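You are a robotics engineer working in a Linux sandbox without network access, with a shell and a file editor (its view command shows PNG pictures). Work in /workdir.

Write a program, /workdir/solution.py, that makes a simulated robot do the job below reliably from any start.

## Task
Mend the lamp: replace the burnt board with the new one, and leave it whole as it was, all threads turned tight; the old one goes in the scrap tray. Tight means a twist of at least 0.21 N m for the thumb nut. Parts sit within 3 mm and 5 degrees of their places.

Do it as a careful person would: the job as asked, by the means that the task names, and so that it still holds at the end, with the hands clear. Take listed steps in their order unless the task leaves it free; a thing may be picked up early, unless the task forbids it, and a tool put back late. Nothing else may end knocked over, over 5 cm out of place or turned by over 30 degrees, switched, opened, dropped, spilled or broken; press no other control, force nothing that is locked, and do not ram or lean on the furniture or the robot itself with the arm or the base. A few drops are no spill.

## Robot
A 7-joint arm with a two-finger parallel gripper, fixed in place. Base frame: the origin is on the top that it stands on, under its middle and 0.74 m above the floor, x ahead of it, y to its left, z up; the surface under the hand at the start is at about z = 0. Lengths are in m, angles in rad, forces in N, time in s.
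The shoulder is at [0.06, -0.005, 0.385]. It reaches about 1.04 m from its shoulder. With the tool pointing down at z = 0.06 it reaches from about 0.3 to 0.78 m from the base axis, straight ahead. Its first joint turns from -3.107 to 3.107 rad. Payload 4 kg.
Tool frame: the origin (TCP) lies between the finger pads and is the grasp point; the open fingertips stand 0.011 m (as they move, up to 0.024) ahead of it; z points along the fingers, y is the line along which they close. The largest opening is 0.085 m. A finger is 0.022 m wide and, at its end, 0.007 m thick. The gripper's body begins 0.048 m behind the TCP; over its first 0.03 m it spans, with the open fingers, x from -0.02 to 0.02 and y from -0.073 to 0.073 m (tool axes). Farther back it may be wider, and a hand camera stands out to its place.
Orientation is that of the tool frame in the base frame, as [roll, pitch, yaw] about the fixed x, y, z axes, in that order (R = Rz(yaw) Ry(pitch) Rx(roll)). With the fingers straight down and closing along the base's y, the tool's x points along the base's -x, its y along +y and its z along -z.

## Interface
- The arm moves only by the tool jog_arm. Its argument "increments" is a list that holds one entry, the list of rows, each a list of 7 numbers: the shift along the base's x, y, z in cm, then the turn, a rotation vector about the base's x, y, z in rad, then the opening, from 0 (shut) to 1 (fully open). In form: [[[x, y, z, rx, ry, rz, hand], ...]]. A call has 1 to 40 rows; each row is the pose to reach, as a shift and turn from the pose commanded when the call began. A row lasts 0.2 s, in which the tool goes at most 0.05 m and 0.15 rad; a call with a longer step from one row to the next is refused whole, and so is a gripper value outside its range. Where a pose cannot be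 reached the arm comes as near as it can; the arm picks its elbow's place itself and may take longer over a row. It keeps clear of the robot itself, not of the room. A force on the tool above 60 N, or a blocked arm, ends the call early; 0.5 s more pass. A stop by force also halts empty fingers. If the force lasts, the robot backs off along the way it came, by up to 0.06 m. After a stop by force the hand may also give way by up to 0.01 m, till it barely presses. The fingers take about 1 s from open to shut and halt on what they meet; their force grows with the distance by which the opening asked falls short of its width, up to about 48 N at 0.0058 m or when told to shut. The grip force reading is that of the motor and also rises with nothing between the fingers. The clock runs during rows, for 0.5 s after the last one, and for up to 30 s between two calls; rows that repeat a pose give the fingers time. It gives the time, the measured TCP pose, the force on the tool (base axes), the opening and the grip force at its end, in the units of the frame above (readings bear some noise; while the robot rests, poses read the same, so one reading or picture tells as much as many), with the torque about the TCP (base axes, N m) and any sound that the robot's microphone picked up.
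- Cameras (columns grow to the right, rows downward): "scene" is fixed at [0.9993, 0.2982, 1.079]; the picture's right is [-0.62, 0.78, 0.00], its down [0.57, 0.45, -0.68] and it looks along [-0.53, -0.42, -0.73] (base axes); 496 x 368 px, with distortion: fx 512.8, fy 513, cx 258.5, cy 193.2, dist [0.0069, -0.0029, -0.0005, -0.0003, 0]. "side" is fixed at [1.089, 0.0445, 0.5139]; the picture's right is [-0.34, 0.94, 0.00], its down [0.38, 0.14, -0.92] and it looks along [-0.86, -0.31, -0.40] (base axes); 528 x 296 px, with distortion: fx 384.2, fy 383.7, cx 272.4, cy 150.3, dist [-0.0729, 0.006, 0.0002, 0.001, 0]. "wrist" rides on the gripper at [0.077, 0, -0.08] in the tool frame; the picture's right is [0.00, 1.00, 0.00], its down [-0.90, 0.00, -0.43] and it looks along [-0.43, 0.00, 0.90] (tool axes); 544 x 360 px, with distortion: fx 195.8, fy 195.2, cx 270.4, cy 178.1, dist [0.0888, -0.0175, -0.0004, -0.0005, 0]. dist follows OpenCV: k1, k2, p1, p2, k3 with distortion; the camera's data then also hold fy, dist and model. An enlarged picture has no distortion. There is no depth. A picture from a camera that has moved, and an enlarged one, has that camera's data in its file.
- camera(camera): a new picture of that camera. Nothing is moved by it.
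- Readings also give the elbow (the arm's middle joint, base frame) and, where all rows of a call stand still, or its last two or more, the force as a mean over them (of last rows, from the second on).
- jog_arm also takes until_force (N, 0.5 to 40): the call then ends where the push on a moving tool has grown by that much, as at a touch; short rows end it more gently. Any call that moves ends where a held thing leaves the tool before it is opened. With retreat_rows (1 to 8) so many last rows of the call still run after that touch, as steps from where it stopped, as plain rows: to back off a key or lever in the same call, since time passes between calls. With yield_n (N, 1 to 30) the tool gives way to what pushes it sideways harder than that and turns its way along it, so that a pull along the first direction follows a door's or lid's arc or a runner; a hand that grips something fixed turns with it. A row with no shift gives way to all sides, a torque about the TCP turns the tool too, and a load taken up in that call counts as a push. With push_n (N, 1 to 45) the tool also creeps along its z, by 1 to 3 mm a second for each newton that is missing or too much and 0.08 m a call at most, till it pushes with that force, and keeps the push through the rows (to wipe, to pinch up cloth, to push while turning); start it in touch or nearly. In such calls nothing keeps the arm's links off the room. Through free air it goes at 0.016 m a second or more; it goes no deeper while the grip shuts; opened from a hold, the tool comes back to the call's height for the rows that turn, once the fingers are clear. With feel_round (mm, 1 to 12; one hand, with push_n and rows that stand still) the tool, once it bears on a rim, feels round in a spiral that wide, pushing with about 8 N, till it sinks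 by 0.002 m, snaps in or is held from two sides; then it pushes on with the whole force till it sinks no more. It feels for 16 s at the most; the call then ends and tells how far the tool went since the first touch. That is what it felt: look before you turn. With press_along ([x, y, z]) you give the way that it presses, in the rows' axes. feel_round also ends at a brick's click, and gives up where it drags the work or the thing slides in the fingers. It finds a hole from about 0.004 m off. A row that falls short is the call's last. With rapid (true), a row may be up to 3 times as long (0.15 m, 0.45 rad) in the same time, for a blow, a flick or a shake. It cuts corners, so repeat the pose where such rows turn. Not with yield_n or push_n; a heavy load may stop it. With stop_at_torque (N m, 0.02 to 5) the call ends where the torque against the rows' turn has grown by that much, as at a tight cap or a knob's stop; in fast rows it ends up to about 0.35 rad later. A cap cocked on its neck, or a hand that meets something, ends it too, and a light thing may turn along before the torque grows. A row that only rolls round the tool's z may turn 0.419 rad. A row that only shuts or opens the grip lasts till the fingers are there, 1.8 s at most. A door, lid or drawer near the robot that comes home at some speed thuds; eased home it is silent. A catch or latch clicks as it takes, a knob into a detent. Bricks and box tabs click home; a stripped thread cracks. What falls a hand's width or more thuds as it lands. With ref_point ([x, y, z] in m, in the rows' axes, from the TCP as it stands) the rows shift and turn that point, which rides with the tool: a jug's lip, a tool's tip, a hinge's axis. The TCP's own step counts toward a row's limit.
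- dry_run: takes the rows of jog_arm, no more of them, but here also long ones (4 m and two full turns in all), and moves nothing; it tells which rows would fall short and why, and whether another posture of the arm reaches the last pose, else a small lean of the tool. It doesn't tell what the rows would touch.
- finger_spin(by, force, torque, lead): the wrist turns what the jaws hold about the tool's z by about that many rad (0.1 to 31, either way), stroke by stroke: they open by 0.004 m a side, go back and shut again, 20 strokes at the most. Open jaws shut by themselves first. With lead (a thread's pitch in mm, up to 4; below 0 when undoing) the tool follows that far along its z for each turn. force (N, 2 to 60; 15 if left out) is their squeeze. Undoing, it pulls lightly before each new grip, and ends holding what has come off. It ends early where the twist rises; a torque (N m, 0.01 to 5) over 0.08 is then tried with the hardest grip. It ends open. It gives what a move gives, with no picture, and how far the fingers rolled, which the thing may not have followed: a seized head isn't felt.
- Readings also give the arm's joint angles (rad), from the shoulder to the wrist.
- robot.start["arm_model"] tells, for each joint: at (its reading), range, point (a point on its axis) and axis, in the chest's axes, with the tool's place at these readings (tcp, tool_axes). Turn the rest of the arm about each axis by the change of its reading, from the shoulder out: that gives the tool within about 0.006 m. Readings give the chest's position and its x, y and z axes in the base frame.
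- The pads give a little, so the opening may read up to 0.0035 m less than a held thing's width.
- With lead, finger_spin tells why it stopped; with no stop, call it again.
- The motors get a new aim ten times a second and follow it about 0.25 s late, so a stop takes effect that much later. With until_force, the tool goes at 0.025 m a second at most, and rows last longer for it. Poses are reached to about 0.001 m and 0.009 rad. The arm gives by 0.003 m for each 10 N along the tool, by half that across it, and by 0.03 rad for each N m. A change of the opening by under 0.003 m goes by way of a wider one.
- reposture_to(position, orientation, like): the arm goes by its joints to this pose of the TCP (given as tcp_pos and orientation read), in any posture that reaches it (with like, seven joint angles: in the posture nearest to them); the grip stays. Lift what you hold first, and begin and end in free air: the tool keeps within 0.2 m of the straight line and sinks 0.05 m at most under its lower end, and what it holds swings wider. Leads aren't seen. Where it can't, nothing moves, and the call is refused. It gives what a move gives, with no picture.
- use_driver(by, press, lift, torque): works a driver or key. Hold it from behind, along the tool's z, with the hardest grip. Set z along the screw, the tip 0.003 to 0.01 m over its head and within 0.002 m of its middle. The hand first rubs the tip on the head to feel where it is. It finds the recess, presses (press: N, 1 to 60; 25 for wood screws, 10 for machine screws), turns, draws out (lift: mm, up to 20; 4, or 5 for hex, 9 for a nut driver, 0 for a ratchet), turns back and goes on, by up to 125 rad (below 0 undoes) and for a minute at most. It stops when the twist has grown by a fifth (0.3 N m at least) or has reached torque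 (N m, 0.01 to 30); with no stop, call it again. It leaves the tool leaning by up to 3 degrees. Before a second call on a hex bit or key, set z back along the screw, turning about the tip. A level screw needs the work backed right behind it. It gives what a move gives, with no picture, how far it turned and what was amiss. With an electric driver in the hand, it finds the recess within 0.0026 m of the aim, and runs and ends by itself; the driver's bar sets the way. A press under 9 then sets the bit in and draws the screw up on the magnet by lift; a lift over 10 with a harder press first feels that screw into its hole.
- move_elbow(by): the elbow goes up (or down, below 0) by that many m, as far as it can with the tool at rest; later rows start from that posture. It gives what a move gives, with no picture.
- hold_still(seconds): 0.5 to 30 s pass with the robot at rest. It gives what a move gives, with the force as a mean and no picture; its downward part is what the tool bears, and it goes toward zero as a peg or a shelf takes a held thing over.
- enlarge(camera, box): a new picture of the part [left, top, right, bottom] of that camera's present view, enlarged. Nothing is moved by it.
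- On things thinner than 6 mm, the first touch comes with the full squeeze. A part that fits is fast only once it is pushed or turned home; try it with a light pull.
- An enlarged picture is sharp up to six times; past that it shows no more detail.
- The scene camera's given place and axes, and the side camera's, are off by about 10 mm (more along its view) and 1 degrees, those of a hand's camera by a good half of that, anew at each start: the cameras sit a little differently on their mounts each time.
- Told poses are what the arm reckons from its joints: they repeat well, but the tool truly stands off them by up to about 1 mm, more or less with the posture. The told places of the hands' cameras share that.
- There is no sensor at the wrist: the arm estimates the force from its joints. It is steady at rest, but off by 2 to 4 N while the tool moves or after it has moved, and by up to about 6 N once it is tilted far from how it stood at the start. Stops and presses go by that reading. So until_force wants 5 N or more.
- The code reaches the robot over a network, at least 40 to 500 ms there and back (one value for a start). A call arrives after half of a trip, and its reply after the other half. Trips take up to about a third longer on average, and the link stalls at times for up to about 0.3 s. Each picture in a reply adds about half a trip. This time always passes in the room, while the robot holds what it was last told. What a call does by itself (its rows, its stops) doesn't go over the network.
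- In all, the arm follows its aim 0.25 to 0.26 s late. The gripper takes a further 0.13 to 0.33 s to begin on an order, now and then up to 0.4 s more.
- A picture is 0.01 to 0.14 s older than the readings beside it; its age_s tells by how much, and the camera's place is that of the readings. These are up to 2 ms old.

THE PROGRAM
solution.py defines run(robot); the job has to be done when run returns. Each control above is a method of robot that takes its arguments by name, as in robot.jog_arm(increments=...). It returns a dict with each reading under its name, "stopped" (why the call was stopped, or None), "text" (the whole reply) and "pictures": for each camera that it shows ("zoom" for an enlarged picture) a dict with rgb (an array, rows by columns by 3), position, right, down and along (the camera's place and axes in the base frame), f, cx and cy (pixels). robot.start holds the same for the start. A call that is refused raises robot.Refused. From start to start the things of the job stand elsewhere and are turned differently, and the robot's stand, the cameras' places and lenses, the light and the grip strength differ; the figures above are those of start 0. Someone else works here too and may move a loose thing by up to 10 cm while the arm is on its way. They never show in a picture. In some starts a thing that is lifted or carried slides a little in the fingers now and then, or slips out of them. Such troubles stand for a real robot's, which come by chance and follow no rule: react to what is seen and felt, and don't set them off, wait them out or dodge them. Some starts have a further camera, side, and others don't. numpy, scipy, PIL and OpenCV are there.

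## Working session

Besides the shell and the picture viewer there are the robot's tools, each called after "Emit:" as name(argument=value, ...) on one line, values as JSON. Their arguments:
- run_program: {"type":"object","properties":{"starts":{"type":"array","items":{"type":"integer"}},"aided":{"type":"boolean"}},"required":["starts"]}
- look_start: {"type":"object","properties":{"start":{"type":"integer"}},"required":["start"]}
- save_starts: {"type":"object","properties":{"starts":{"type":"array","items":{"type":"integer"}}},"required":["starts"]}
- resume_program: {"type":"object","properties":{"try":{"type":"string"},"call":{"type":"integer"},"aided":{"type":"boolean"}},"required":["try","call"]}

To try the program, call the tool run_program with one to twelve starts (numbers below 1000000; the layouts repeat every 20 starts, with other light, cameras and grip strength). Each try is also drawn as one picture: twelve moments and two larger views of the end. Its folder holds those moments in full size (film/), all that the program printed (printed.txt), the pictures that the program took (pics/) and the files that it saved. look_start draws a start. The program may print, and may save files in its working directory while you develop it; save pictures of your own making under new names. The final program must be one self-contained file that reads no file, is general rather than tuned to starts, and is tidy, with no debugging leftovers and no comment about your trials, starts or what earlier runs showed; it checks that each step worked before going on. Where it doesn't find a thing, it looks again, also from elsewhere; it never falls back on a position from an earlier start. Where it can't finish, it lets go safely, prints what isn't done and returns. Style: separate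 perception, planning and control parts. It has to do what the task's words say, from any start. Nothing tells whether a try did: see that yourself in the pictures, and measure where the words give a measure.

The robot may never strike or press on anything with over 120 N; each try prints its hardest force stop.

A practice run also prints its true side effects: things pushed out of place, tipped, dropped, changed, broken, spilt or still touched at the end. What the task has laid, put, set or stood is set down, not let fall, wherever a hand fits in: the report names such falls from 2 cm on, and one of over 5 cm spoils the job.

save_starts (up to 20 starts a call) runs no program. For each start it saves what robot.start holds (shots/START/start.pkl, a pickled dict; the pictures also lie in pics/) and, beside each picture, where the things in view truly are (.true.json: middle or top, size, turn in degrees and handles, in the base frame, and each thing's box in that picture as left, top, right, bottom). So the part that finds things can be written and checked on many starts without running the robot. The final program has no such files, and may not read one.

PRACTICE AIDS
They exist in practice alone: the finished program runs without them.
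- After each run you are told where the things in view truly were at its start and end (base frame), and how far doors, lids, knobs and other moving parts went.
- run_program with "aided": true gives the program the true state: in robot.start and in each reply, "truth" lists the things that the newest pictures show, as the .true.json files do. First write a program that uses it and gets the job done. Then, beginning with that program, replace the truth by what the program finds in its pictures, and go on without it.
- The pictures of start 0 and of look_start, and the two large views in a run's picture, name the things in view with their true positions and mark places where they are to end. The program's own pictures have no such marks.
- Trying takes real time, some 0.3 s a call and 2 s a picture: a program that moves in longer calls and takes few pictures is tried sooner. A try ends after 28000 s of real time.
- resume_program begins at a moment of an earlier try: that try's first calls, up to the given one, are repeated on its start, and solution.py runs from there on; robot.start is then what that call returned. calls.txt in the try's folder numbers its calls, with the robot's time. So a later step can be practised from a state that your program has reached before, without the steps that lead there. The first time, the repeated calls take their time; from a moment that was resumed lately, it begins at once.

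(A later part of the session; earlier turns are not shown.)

```bash
cd /workdir && for s in 45 59 53; do echo "=== $s"; grep -vE "armed|study|recover|grip x|jog_arm" runs/022_start$s/log.txt | tail -27 | cut -c1-185; done
```

```text
=== 45
[444 815s] PRINT Trying again: the fingers did not close on the burnt board.
[450 824s]    confirm BURNT_BOARD (482.7 186.5 63.4 y49.8 t179.5) q0.81 1 err [-0.3 -0.5 -0.6] yaw 0.8 true tilt 0 
[450 824s] take burnt board (502.1 209.3 80.0 y49.8 t179.5) 0.058  q [ 0.3  0.7 -0.2  1.8  0.2  0.7  0.3]
[454 829s]    confirm BURNT_BOARD (482.8 186.3 63.3 y49.8 t179.2) q0.83 1 err [-0.2 -0.7 -0.7] yaw 0.8 true tilt 0 
[462 844s] PRINT Trying again: the fingers did not close on the burnt board.
[468 852s]    confirm BURNT_BOARD (482.7 185.9 62.7 y50.7 t179.4) q0.83 1 err [-0.3 -1.1 -1.3] yaw 0.7 true tilt 0 
[468 852s] take burnt board (501.9 209.1 78.8 y50.7 t179.4) 0.058  q [ 0.3  0.7 -0.2  1.8  0.2  0.7  0.3]
[472 858s]    confirm BURNT_BOARD (482.9 185.6 62.5 y50.7 t178.9) q0.81 1 err [-0.1 -1.4 -1.5] yaw 0.7 true tilt 0 
[476 868s] PRINT Trying again: the fingers did not close on the burnt board.
[482 877s]    confirm BURNT_BOARD (482.5 185.7 61.9 y51.7 t179.1) q0.81 1 err [-0.5 -1.3 -2.1] yaw 0.7 true tilt 0 
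[482 877s] take burnt board (501.3 209.3 78.0 y51.7 t179.1) 0.058  q [ 0.3  0.7 -0.2  1.8  0.2  0.7  0.3]
[486 882s]    confirm BURNT_BOARD (483.2 186.0 64.6 y51.4 t179.2) q0.81 1 err [ 0.2 -1.   0.6] yaw 0.4 true tilt 0 
[493 896s] PRINT Trying again: the fingers did not close on the burnt board.
[499 904s]    confirm BURNT_BOARD (483.3 185.4 64.0 y52.2 t179.0) q0.81 1 err [-0.7 -0.6  0. ] yaw 0.2 true tilt 0 
[499 904s] take burnt board (501.7 208.8 80.7 y52.2 t179.0) 0.058  q [ 0.3  0.7 -0.2  1.8  0.2  0.7  0.3]
[503 910s]    confirm BURNT_BOARD (483.6 185.1 63.7 y52.4 t179.2) q0.81 1 err [-0.4 -0.9 -0.3] yaw 0.4 true tilt 0 
[510 924s] PRINT Trying again: the fingers did not close on the burnt board.
[516 932s]    confirm BURNT_BOARD (483.2 185.1 62.8 y52.8 t179.5) q0.85 1 err [-0.8 -0.9 -1.2] yaw 0.8 true tilt 0 
[516 932s] take burnt board (501.4 208.9 79.2 y52.8 t179.5) 0.058  q [ 0.3  0.7 -0.2  1.8  0.2  0.7  0.3]
[520 938s]    confirm BURNT_BOARD (483.5 184.8 62.9 y52.7 t179.2) q0.80 1 err [-0.5 -1.2 -1.1] yaw 0.7 true tilt 0 
[526 950s] PRINT Trying again: the fingers did not close on the burnt board.
[532 959s]    confirm BURNT_BOARD (483.7 185.2 62.9 y53.1 t179.4) q0.80 1 err [-0.3 -0.8 -1.1] yaw 0.1 true tilt 0 
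[532 959s] take burnt board (501.8 209.2 79.1 y53.1 t179.4) 0.058  q [ 0.3  0.7 -0.2  1.8  0.2  0.7  0.3]
[536 964s]    confirm BURNT_BOARD (483.5 184.7 62.7 y53.1 t178.9) q0.84 1 err [-0.5 -1.3 -1.3] yaw 0.1 true tilt 0 
[542 977s] PRINT Trying again: the fingers did not close on the burnt board.
[545 983s] PRINT Stopped, because the burnt board could not be put where it belongs. Not done: put the burnt board in the scrap tray; fit the new board; fit the reflector; fit the windo
[545 983s] end; real 779 s
=== 59
[536 1030s]    -> (['(358.2 -206.7 7.0 y-45.9 t0.0) q0.92', '(388.1 -115.1 65.0 y-43.6 t2.6) q0.35', '(84.4 -7.9 6.7 y78.2 t0.1) q0.23'], 'err [ 0.2 -0.7  0. ] yaw 0.1 true tilt 0')
[545 1047s]    -> (['(358.2 -206.8 7.1 y-46.0 t0.0) q0.82', '(358.2 -206.7 7.4 y134.1 t0.5) q0.71', '(353.0 -212.4 25.5 y-47.1 t61.3) q0.34'], 'err [ 0.2 -0.8  0.1] yaw 0.0 true tilt 0'
[545 1047s] nudge reflector  q [-0.2  0.8  0.5  1.9 -0.5  0.8 -0.7]
[545 1047s] PRINT Trying again: the reflector lies where the hand cannot get at it.
[546 1063s] hunt reflector  q [-0.2  0.7  0.6  1.9 -0.5  0.9 -0.7]
[555 1077s]    -> (['(358.2 -206.5 7.0 y-45.9 t0.0) q0.94', '(513.9 -6.0 23.9 y-55.7 t90.0) q0.52', '(388.2 -115.4 64.4 y-45.2 t1.5) q0.35'], 'err [ 0.2 -0.5  0. ] yaw 0.1 true tilt 0')
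[564 1094s]    -> (['(358.2 -206.8 7.1 y134.0 t0.1) q0.85', '(358.1 -206.8 7.2 y134.0 t0.8) q0.73', '(392.5 -111.7 117.9 y114.5 t71.4) q0.32'], 'err [ 0.2 -0.8  0.1] yaw -0.0 true tilt 
[564 1094s] nudge reflector  q [-0.2  0.8  0.7  1.9 -0.6  0.8 -0.6]
[564 1094s] PRINT Trying again: the reflector lies where the hand cannot get at it.
[565 1108s] hunt reflector  q [-0.1  0.7  0.7  1.9 -0.6  0.9 -0.7]
[574 1122s]    -> (['(358.2 -206.6 7.0 y134.1 t0.0) q0.92', '(388.5 -115.6 64.5 y-45.4 t3.7) q0.38', '(101.6 -50.1 24.0 y-90.9 t90.0) q0.19'], 'err [ 0.2 -0.6  0. ] yaw 0.1 true tilt 0'
[583 1138s]    -> (['(358.0 -206.9 7.0 y-46.0 t0.0) q0.83', '(358.0 -206.9 7.3 y134.0 t0.2) q0.73', '(354.2 -211.6 26.8 y-47.2 t54.5) q0.35'], 'err [ 0.  -0.9  0. ] yaw -0.0 true tilt 0
[583 1138s] nudge reflector  q [-0.1  0.9  0.8  1.9 -0.7  0.9 -0.5]
[583 1138s] PRINT Trying again: the reflector lies where the hand cannot get at it.
[584 1153s] hunt reflector  q [-0.1  0.8  0.8  1.9 -0.6  1.  -0.6]
[593 1167s]    -> (['(358.1 -206.7 7.0 y134.0 t0.0) q0.93', '(396.4 160.0 24.1 y120.2 t90.0) q0.47', '(388.1 -115.2 64.7 y-44.6 t0.8) q0.34'], 'err [ 0.1 -0.7  0. ] yaw 0.0 true tilt 0'
[595 1176s] reposture (405.2 -239.2 380.0 y-34.7 t180.0)  q [-0.2  0.3  0.6  1.6 -0.2  1.3  0.2]
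[605 1194s]    -> (['(358.4 -206.9 7.0 y134.0 t0.0) q0.78', '(358.4 -206.8 7.4 y134.0 t0.1) q0.68', '(354.0 -211.2 26.7 y132.8 t125.6) q0.37'], 'err [ 0.4 -0.9  0. ] yaw -0.0 true tilt 
[605 1194s] nudge reflector  q [-0.3  0.8  0.4  1.9 -0.4  0.7 -0.8]
[605 1194s] PRINT Trying again: the reflector lies where the hand cannot get at it.
[606 1208s] hunt reflector  q [-0.3  0.7  0.5  1.9 -0.4  0.9 -0.9]
[615 1222s]    -> (['(358.2 -206.6 7.0 y134.1 t0.0) q0.92', '(395.3 167.0 24.0 y124.3 t90.0) q0.52', '(388.3 -115.4 65.1 y-44.8 t1.0) q0.31'], 'err [ 0.2 -0.6  0. ] yaw 0.1 true tilt 0'
[624 1238s]    -> (['(358.3 -206.8 7.0 y134.0 t0.0) q0.82', '(358.3 -206.7 7.4 y-45.9 t0.1) q0.72', '(353.2 -211.6 22.3 y133.8 t123.7) q0.36'], 'err [ 0.3 -0.8  0. ] yaw 0.0 true tilt 0
[624 1238s] nudge reflector  q [-0.3  0.8  0.5  1.9 -0.5  0.8 -0.7]
[624 1238s] PRINT Trying again: the reflector lies where the hand cannot get at it.
[626 1255s] PRINT Stopped, because the reflector could not be put where it belongs. Not done: fit the reflector; fit the window; fit the shield; screw on the first thumb nut; screw the 
[626 1255s] end; real 1555 s
=== 53
[528 1194s]    -> (['(527.2 -95.1 37.6 y142.9 t72.1) q0.55', '(517.4 -102.5 60.1 y-24.9 t173.3) q0.47', '(540.3 -83.6 18.0 y158.9 t90.0) q0.39'], 'err [-0.8  0.9 -1.4] yaw 10.9 true til
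[537 1234s]    -> (['(530.5 -83.3 56.3 y-48.5 t120.1) q0.30', '(533.8 -82.3 83.3 y119.2 t155.9) q0.29', '(540.2 -85.6 70.3 y-67.4 t126.8) q0.26'], 'err [ 2.5 12.7 17.3] yaw -0.5 true ti
[546 1271s]    -> (['(545.1 -74.3 61.4 y-63.5 t103.7) q0.17', '(550.2 -187.9 65.0 y2.1 t4.8) q0.00'], 'err [17.1 21.7 22.4] yaw -15.5 true tilt 150')
[555 1302s]    -> (['(551.8 -187.4 54.3 y0.6 t10.8) q0.00'], 'err [ 23.8 -91.4  15.3] yaw 48.6 true tilt 150')
[564 1338s]    -> (['(538.7 -89.6 78.5 y-59.9 t107.6) q0.42', '(584.9 -79.6 93.1 y-99.7 t88.6) q0.28', '(539.3 -506.9 9.0 y173.1 t0.0) q0.00'], 'err [10.7  6.4 39.5] yaw -11.9 true tilt
[573 1375s]    -> (['(534.1 -81.5 68.8 y-62.5 t151.8) q0.34', '(531.4 -83.3 66.5 y-58.4 t160.9) q0.33', '(537.2 -79.6 76.2 y-65.4 t146.9) q0.32'], 'err [ 6.1 14.5 29.8] yaw -14.5 true t
[582 1408s]    -> (['(530.2 -84.9 55.0 y-47.5 t89.3) q0.46', '(539.7 -79.8 84.9 y-67.6 t150.0) q0.36', '(539.2 -78.3 72.4 y-68.0 t148.6) q0.34'], 'err [ 2.2 11.1 16. ] yaw 0.5 true tilt
[582 1408s] take new board (523.4 -77.0 77.3 y-47.5 t154.7) 0.04  q [-0.4  0.8 -0.4  1.5  0.3  1.   1. ]
[586 1437s]    confirm NEW_BOARD (531.2 -86.2 53.4 y-48.0 t90.2) q0.54 1 err [ 3.2  9.8 14.4] yaw 0.0 true tilt 150 
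[593 1448s] PRINT Trying again: the fingers did not close on the new board.
[598 1457s]    confirm NEW_BOARD (526.9 -81.7 49.6 y-47.0 t91.6) q0.50 1 err [-1.1 14.3 10.6] yaw 1.0 true tilt 150 from (531.2 -86.2 53.4 y-48.0 t90.2)
[601 1462s]    confirm NEW_BOARD (532.6 -87.3 58.5 y-48.7 t92.8) q0.41 2 err [ 4.6  8.7 19.5] yaw -0.7 true tilt 150 from (531.2 -86.2 53.4 y-48.0 t90.2)
[601 1462s] hunt new board  q [-0.3  0.7 -0.1  1.7  0.1  0.7  0.1]
[610 1480s]    -> (['(532.8 -82.3 71.0 y-60.8 t156.0) q0.38', '(529.2 -84.5 71.2 y124.2 t167.1) q0.36', '(229.9 -451.0 9.0 y81.9 t0.1) q0.02'], 'err [ 4.8 13.7 32. ] yaw -12.8 true tilt
[619 1515s]    -> (['(527.3 -85.1 66.7 y-57.6 t140.0) q0.35', '(529.8 -84.2 67.4 y123.1 t163.2) q0.35', '(538.6 -78.8 76.1 y-67.8 t126.6) q0.27'], 'err [-0.7 10.9 27.7] yaw -9.6 true ti
[630 1550s]    -> (['(589.6 -521.0 18.0 y-45.5 t90.0) q0.29', '(549.9 -186.7 46.0 y0.1 t3.6) q0.00'], 'err [  61.6 -425.   -21. ] yaw 2.5 true tilt 150')
[639 1590s]    -> (['(611.8 -481.4 18.1 y-15.6 t90.0) q0.07', '(609.3 -498.4 8.9 y156.0 t179.9) q0.04', '(550.7 -186.6 65.0 y-0.2 t0.7) q0.00'], 'err [  83.8 -385.4  -20.9] yaw 32.4 tru
[641 1606s] reposture (442.0 -376.3 380.0 y-44.6 t180.0)  q [-1.   0.6 -0.4  1.2  0.2  1.4 -0.1]
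[651 1626s]    -> (['(517.7 -102.2 59.9 y-25.5 t175.1) q0.45', '(515.1 -109.1 60.4 y163.1 t71.7) q0.45', '(637.7 -108.5 8.9 y-19.9 t179.9) q0.43'], 'err [-10.3  -6.2  20.9] yaw 22.5 tru
[660 1663s]    -> (['(532.0 -82.9 65.1 y121.1 t171.3) q0.31', '(549.4 -188.2 53.3 y-0.2 t9.9) q0.00'], 'err [ 4.  13.1 26.1] yaw -10.9 true tilt 150')
[669 1696s]    -> (['(539.5 -86.1 56.6 y-64.6 t161.2) q0.32', '(543.3 -80.5 54.4 y-75.9 t126.9) q0.26', '(549.4 -185.8 66.3 y-2.7 t2.9) q0.00'], 'err [11.5  9.9 17.6] yaw -16.6 true til
[678 1726s]    -> (['(545.0 -83.1 72.4 y-72.9 t128.7) q0.26', '(585.7 -135.3 109.1 y-62.8 t102.7) q0.11', '(549.3 -188.0 55.3 y0.3 t10.5) q0.00'], 'err [17.  12.9 33.4] yaw -24.9 true t
[687 1762s]    -> (['(532.4 -92.0 45.7 y-54.3 t157.6) q0.44', '(567.1 -83.8 87.9 y-92.5 t102.1) q0.41', '(581.5 -82.7 89.2 y-104.1 t90.6) q0.33'], 'err [4.4 4.  6.7] yaw -6.3 true tilt 
[696 1799s]    -> (['(529.1 -86.4 55.1 y-47.6 t98.5) q0.38', '(531.8 -81.9 62.3 y120.7 t157.9) q0.34', '(549.7 -186.7 66.6 y0.0 t2.3) q0.00'], 'err [ 1.1  9.6 16.1] yaw 0.4 true tilt 15
[705 1834s]    -> (['(529.9 -86.7 54.4 y-48.0 t94.1) q0.43', '(529.9 -86.6 54.4 y-48.1 t94.1) q0.42', '(534.6 -81.8 78.0 y117.9 t156.4) q0.37'], 'err [ 1.9  9.3 15.4] yaw 0.0 true tilt 
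[706 1852s] PRINT Stopped, because the new board is nowhere to be seen. Not done: fit the new board; fit the reflector; fit the window; fit the shield; screw on the first thumb nut; scr
[706 1852s] end; real 2451 s
```

```bash
cd /workdir && wc -l src/* && ls runs | tail -15
```

```text
   138 src/00_head.py
   215 src/10_models.py
   252 src/20_vision.py
   178 src/25_colour.py
   115 src/30_recognise.py
   419 src/40_planning.py
   105 src/50_control.py
   141 src/60_scout.py
   276 src/65_hands.py
   174 src/70_job.py
   101 src/95_dev.py
    34 src/96_dev_scen.py
  2148 total
020_start52
020_start58
021_start39
022_start40
022_start42
022_start43
022_start44
022_start45
022_start46
022_start47
022_start48
022_start49
022_start50
022_start53
022_start59
```

```bash
cd /workdir && cat src/00_head.py src/10_models.py
```

```text
"""Mend the UV lamp: take it apart, swap the burnt board for the new one and build it up again.

Perception fits wire models of the parts to the wrist camera's pictures, planning picks grasps,
parking places and paths, control moves the arm, and the job strings the steps together.
Lengths are in metres and angles in radians; a pose is a 4 x 4 matrix in the base frame.
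"""
import collections
import contextlib
import copy
import functools
import itertools

import cv2
import numpy as np
from scipy import ndimage
from scipy.spatial.transform import Rotation

MM = 0.001
DEG = np.pi / 180
X, Y, Z = np.eye(3)


class Trouble(Exception):
    """A step did not work out and may be tried again."""


class GiveUp(Exception):
    """The job cannot be finished."""


# ======================================================================================
# Geometry
# ======================================================================================

def turn(vector):
    return cv2.Rodrigues(np.asarray(vector, float))[0]


def turn_between(start, end):
    """The rotation vector, in base axes, that takes one pose's axes to another's."""
    return Rotation.from_matrix(end[:3, :3] @ start[:3, :3].T).as_rotvec()


def pose(position=(0, 0, 0), rotation=np.eye(3)):
    result = np.eye(4)
    result[:3, :3], result[:3, 3] = rotation, position
    return result


def flat_pose(x, y, z, yaw):
    return pose((x, y, z), turn(Z * yaw))


def inverse(p):
    return pose(-p[:3, :3].T @ p[:3, 3], p[:3, :3].T)


def apply(p, points):
    return np.asarray(points) @ p[:3, :3].T + p[:3, 3]


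def apply_all(poses, points):
    """The points as each of many poses carries them: poses x points x 3."""
    return np.asarray(points) @ poses[:, :3, :3].transpose(0, 2, 1) + poses[:, None, :3, 3]


def shifted(p, shift):
    return pose(p[:3, 3] + shift, p[:3, :3])


def at_height(p, z):
    return shifted(p, Z * (z - p[2, 3]))


def turned(p, vector, about=None):
    """The pose turned about base axes through a point (its own origin unless given)."""
    about = p[:3, 3] if about is None else np.asarray(about)
    rotation = turn(vector)
    return pose(about + rotation @ (p[:3, 3] - about), rotation @ p[:3, :3])


def moved(p, twist, axes):
    """The pose shifted by twist[:3] and turned on the spot by twist[3:], both in the given axes."""
    return pose(p[:3, 3] + axes @ twist[:3], turn(axes @ twist[3:6]) @ p[:3, :3])


def moved_all(p, twists, axes):
    poses = np.tile(p, (len(twists), 1, 1))
    poses[:, :3, :3] = Rotation.from_rotvec(twists[:, 3:] @ axes.T).as_matrix() @ p[:3, :3]
    poses[:, :3, 3] += twists[:, :3] @ axes.T
    return poses


def unit(vector):
    return np.asarray(vector, float) / max(np.linalg.norm(vector), 1e-12)


def wrap(angle):
    return (angle + np.pi) % (2 * np.pi) - np.pi


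def bearing(vector):
    return float(np.arctan2(vector[1], vector[0]))


def heading(angle):
    return np.array([np.cos(angle), np.sin(angle), 0.0])


def angle_between(a, b):
    return float(np.arccos(np.clip(unit(a) @ unit(b), -1, 1)))


def distance(a, b):
    return float(np.linalg.norm(a[:3, 3] - b[:3, 3]))


def box_corners(low, high):
    return np.array(list(itertools.product(*zip(low, high))), float)


def box_points(low, high, step):
    """A lattice that fills a box."""
    axes = [np.linspace(a, b, int(np.ceil(abs(b - a) / step)) + 1) for a, b in zip(low, high)]
    return np.stack(np.meshgrid(*axes, indexing="ij"), -1).reshape(-1, 3)


def box_distance(points, corners):
    """How far points lie outside an upright box; inside it, less than zero."""
    beyond = np.maximum(corners.min(0) - points, points - corners.max(0))
    return np.linalg.norm(np.maximum(beyond, 0), axis=1) + np.minimum(beyond.max(1), 0)


def hand_pose(position, yaw, lean=0.0):
    """Fingers down, the camera's side towards yaw, the fingertips leaning that way by lean."""
    return pose(position, turn(Z * yaw) @ turn(-Y * lean) @ np.diag([1.0, -1.0, -1.0]))


# ======================================================================================
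# The things: the lamp's parts, the tray and the hand
# ======================================================================================

BASE_HALF, TAB_HALF = np.array([0.105, 0.045, 0.055]), np.array([0.132, 0.014, 0.008])
STUD_X, STUD_TOP, STUD_HOLE = 0.085, 0.115, 3.8 * MM
PIN_X, PIN_TOP = 0.054, 0.063
TRAY_FLOOR, TRAY_WALL = 0.004, 0.006
NUT_HEAD, NUT_NECK = 13.85 * MM, -2.2 * MM
THREAD_PITCH, THREAD_TURNS = 1 * MM, 6
TIGHT_TORQUE = 0.21
FULL_OPENING = 0.085


class Wires:
    """Points along a thing's edges, each with its tangent and the normals of its two faces."""

    def __init__(self):
        self.rows = np.zeros((0, 4, 3))

    def line(self, start, end, face, other_face, step=2.5 * MM):
        start, end = np.asarray(start, float), np.asarray(end, float)
        length = np.linalg.norm(end - start)
        count = max(2, int(length / (6 * MM if length > 0.06 else step)))
        shares = (np.arange(count) + 1) / (count + 1)
        rows = [(start + s * (end - start), unit(end - start), face, other_face) for s in shares]
        self.rows = np.concatenate([self.rows, rows])
        return self

    def box(self, half):
        for along, a, b in ((X, Y, Z), (Y, Z, X), (Z, X, Y)):
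            for i, j in itertools.product((-1, 1), repeat=2):
                self.line((i * a + j * b - along) * half, (i * a + j * b + along) * half, i * a, j * b)
        return self

    def ring(self, centre, radius, face, count, rim=False):
        """A circle round z: the rim of a cylinder, or else the mouth of a hole."""
        spokes = [heading(a) for a in np.arange(count) * 2 * np.pi / count]
        rows = [(np.add(centre, radius * s), np.cross(Z, s), face, s if rim else face) for s in spokes]
        self.rows = np.concatenate([self.rows, rows])
        return self

    def frame(self, half, face, rim=False):
        """A level rectangle with a corner at half: the rim of a block, or else a line on a face."""
        for out, along in ((X, Y), (-X, Y), (Y, X), (-Y, X)):
            self.line((out - along + Z) * half, (out + along + Z) * half, face, out if rim else face)
        return self


class Shape:
    """A kind of thing, about the middle of its box: x along its length, z up.

    tint is its colour class, found at the points tinted; face is the class of the middle of its top.
    A plain box with no such face is reversible: it is the same upside down.
    """

    def __init__(self, size, tint, wires, tinted, solids=None, face=None):
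        self.size, self.tint, self.wires, self.tinted, self.face = np.array(size), tint, wires.rows, tinted, face
        self.half = self.size / 2
        self.round, self.reversible = size[0] == size[1], solids is None and face is None
        self.solids = solids or [box_corners(-self.half, self.half)]
        self.corners = np.concatenate(self.solids)
        self.body = self.corners if self.round else box_points(-self.half, self.half, 0.015)
        self.middle = box_points(self.half * (-0.6, -0.5, 1), self.half * (0.6, 0.5, 1), 0.012)
        fringe = self.half + 0.012
        self.fringe = np.array([fringe[0] * heading(a) for a in np.arange(12) * np.pi / 6]) if self.round else \
            border_points(fringe[0], fringe[1], 0.02)


def border_points(half_x, half_y, step):
    points = box_points((-half_x, -half_y, 0), (half_x, half_y, 0), step)
    return points[np.isclose(np.abs(points[:, :2]), (half_x, half_y)).any(1)]


def end_points(start, end, half_y):
    points = box_points((start, -half_y, 0), (end, half_y, 0), 0.012)
    return np.concatenate([points, -points])


def bar_wires(half, hole_x, hole_radius):
    wires = Wires().box(half)
    for end, face in itertools.product((-1, 1), repeat=2):
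        wires.ring((end * hole_x, 0, face * half[2]), hole_radius, face * Z, 20)
    return wires


def frame_shape(thickness, tint, opening_y):
    """A bar with an oblong opening and a hole for each stud."""
    half = np.array([0.098, 0.024, thickness / 2])
    wires = bar_wires(half, STUD_X, STUD_HOLE)
    for face in (-1, 1):
        wires.frame((0.06, opening_y, face * half[2]), face * Z)
    return Shape(2 * half, tint, wires, np.concatenate([border_points(0.093, 0.0195, 0.02), end_points(0.07, 0.07, 0.008)]))


def board_shape(face):
    """A copper block with a hole for each pin and the circuit on its top."""
    half = np.array([0.065, 0.018, 0.009])
    wires = bar_wires(half, PIN_X, 3.2 * MM).frame((0.049, 0.016, half[2]), Z)
    return Shape(2 * half, "copper", wires, end_points(0.055, 0.061, 0.012) + 4 * MM * Z, face=face)


def shield_shape():
    """A plate with a skirt down each long side."""
    half, wall = np.array([0.105, 0.029, 0.007]), 4 * MM
    under, inner = half[2] - wall, half[1] - wall
    wires = Wires()
    for s in (-1, 1):
        for z, face in ((half[2], Z), (-half[2], -Z)):
            wires.line((-half[0], s * half[1], z), (half[0], s * half[1], z), face, s * Y)
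        for z, face in ((half[2], Z), (under, -Z)):
            wires.line((s * half[0], -inner, z), (s * half[0], inner, z), face, s * X)
            wires.ring((s * STUD_X, 0, z), STUD_HOLE, face, 24)
    solids = [box_corners((-half[0], -half[1], under), half)]
    solids += [box_corners((-half[0], s * inner, -half[2]), (half[0], s * half[1], under)) for s in (-1, 1)]
    return Shape(2 * half, "amber", wires, border_points(0.099, 0.022, 0.022) + under * Z, solids)


def nut_shape():
    """A knurled head on a short collar."""
    head, collar, top, neck = NUT_HEAD, 7 * MM, 10 * MM, NUT_NECK
    wires = Wires().ring(top * Z, head - 0.3 * MM, Z, 40, rim=True).ring(neck * Z, head, -Z, 40, rim=True)
    wires.ring(top * Z, 3.2 * MM, Z, 24).ring(-top * Z, 3.2 * MM, -Z, 24).ring(-top * Z, collar, -Z, 16, rim=True)
    for angle in np.arange(24) * np.pi / 12:
        sides = heading(angle - np.pi / 24), heading(angle + np.pi / 24)
        wires.line(head * heading(angle) + neck * Z, head * heading(angle) + top * Z, *sides, step=1.3 * MM)
    spokes = np.array([heading(a) for a in np.arange(12) * np.pi / 6])
    solids = [np.concatenate([spokes * r + Z * z for z in span]) for r, span in ((head, (neck, top)), (collar, (-top, neck)))]
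    return Shape((0.028, 0.028, 0.02), "black", wires, solids[0] * (0.75, 0.75, 0.8), solids)


def tray_shape():
    half = np.array([0.095, 0.055, 0.015])
    solids = [box_corners(-half, (half[0], half[1], TRAY_FLOOR - half[2]))]
    for out, along in ((X, Y), (-X, Y), (Y, X), (-Y, X)):
        solids.append(box_corners((out - along - Z) * half - TRAY_WALL * out, (out + along + Z) * half))
    wires = Wires().frame(half - (2.3 * MM, 2.3 * MM, 0), Z, rim=True)
    return Shape(2 * half, "red", wires, border_points(0.083, 0.043, 0.02) + 8 * MM * Z, solids)


NEW_BOARD, BURNT_BOARD = board_shape("circuit"), board_shape("scorched")
REFLECTOR, WINDOW = frame_shape(0.014, "metal", 0.0115), frame_shape(0.012, "blue", 0.015)
SHIELD, NUT, TRAY = shield_shape(), nut_shape(), tray_shape()

# Height of each part's middle in the lamp as built.
SEAT_HEIGHT = {NEW_BOARD: 0.064, BURNT_BOARD: 0.064, REFLECTOR: 0.080, WINDOW: 0.093, SHIELD: 0.096, NUT: 0.113}

# What stays on the bench when the lamp is apart: base, tabs and studs.
BASE_SOLIDS = [box_corners(half * (-1, -1, 0), half) for half in (BASE_HALF, TAB_HALF)]
BASE_SOLIDS += [box_corners((x - 8 * MM, -8 * MM, 0), (x + 8 * MM, 8 * MM, STUD_TOP)) for x in (-STUD_X, STUD_X)]

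# The robot's own stand, with the distance that the arm keeps from it: plate, mast and the arm's column.
STAND_SOLIDS = [box_corners((-0.12, -0.139, 0), (0.129, 0.229, 0.11)), box_corners((-0.095, 0.115, 0), (-0.005, 0.205, 1)),
                box_corners((0, -0.065, 0), (0.12, 0.055, 0.5))]


class Thing:
    """A loose thing: where it was last seen, its seat in the lamp and its parking spot."""

    def __init__(self, name, shape, place=None):
        self.name, self.shape, self.pose, self.seat, self.spot = name, shape, place, None, None
        self.lost, self.handled = place is None, False

    def seated(self):
        """Whether the part is in its place in the lamp; a nut may still stand at the top of its thread."""
        if self.seat is None or self.lost:
            return False
        offset = inverse(self.seat) @ self.pose
        if self.shape.round:
            return (np.linalg.norm(offset[:2, 3]) < 6 * MM and offset[2, 2] > np.cos(20 * DEG)
                    and -4 * MM < offset[2, 3] < THREAD_TURNS * THREAD_PITCH + 3.5 * MM)
        hole = 0.85 * self.shape.half * X
        return np.abs(np.abs(apply(offset, [hole, -hole])) - hole).max() < 5 * MM and offset[2, 2] > np.cos(8 * DEG)

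    def on_its_face(self):
        """Whether it is a bar that lies upside down."""
        return not self.shape.round and self.pose[2, 2] < -0.7

    def solids(self, place=None):
        return [apply(self.pose if place is None else place, solid) for solid in self.shape.solids]


def fingertip_reach(opening):
    """How far the fingertips stand ahead of the TCP; they swing forward as the fingers close."""
    swing = opening / 0.1143 - 0.094
    return 0.011 + 0.055 * (np.sqrt(1 - swing ** 2) - 0.76)


def finger_solids(opening):
    """Convex pieces, in the tool frame, that cover the fingers and the palm."""
    gap, tip = opening / 2, fingertip_reach(opening)
    solids = [box_corners((-0.02, -0.035, -0.1), (0.02, 0.035, -0.056))]
    for side in (np.array([1, 1, 1]), np.array([1, -1, 1])):
        pad = box_corners((-0.011, gap, tip - 0.04), (0.011, gap + 0.007, tip))
        backing = box_corners((-0.011, gap + 0.004, tip - 0.04), (0.011, gap + 0.014, tip - 0.012))
        joint = box_corners((-0.016, gap + 0.001, tip - 0.055), (0.016, gap + 0.022, tip - 0.043))
        knuckle = box_corners((-0.02, 0.01, -0.1), (0.02, 0.06, -0.075))
        solids += [np.concatenate([pad, backing]) * side, np.concatenate([joint, knuckle]) * side]
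    return solids


@functools.lru_cache(None)
def hand_points(opening):
    """Points, in the tool frame, on the parts of the hand that could meet something."""
    gap, tip = opening / 2, fingertip_reach(opening)
    finger = np.concatenate([box_points((-0.011, gap, tip), (0.011, gap + 0.008, tip), 0.011),
                             box_points((-0.011, gap, tip - 0.026), (0.011, gap + 0.015, tip - 0.013), 0.015),
                             box_points((-0.017, gap, tip - 0.043), (0.017, gap + 0.026, tip - 0.043), 0.017)])
    palm = box_points((-0.02, -0.073, -0.064), (0.02, 0.073, -0.048), 0.02)
    body = [0.046 * heading(a) - depth * Z for a in np.arange(16) * np.pi / 8 for depth in (0.08, 0.095, 0.11, 0.13, 0.15, 0.2, 0.3)]
    camera = box_points((0.06, -0.03, -0.14), (0.105, 0.03, -0.06), 0.03)
    plug = box_points((-0.065, -0.025, -0.15), (-0.065, 0.025, -0.105), 0.025)
    return np.concatenate([finger, finger * (1, -1, 1), palm, body, camera, plug])
```

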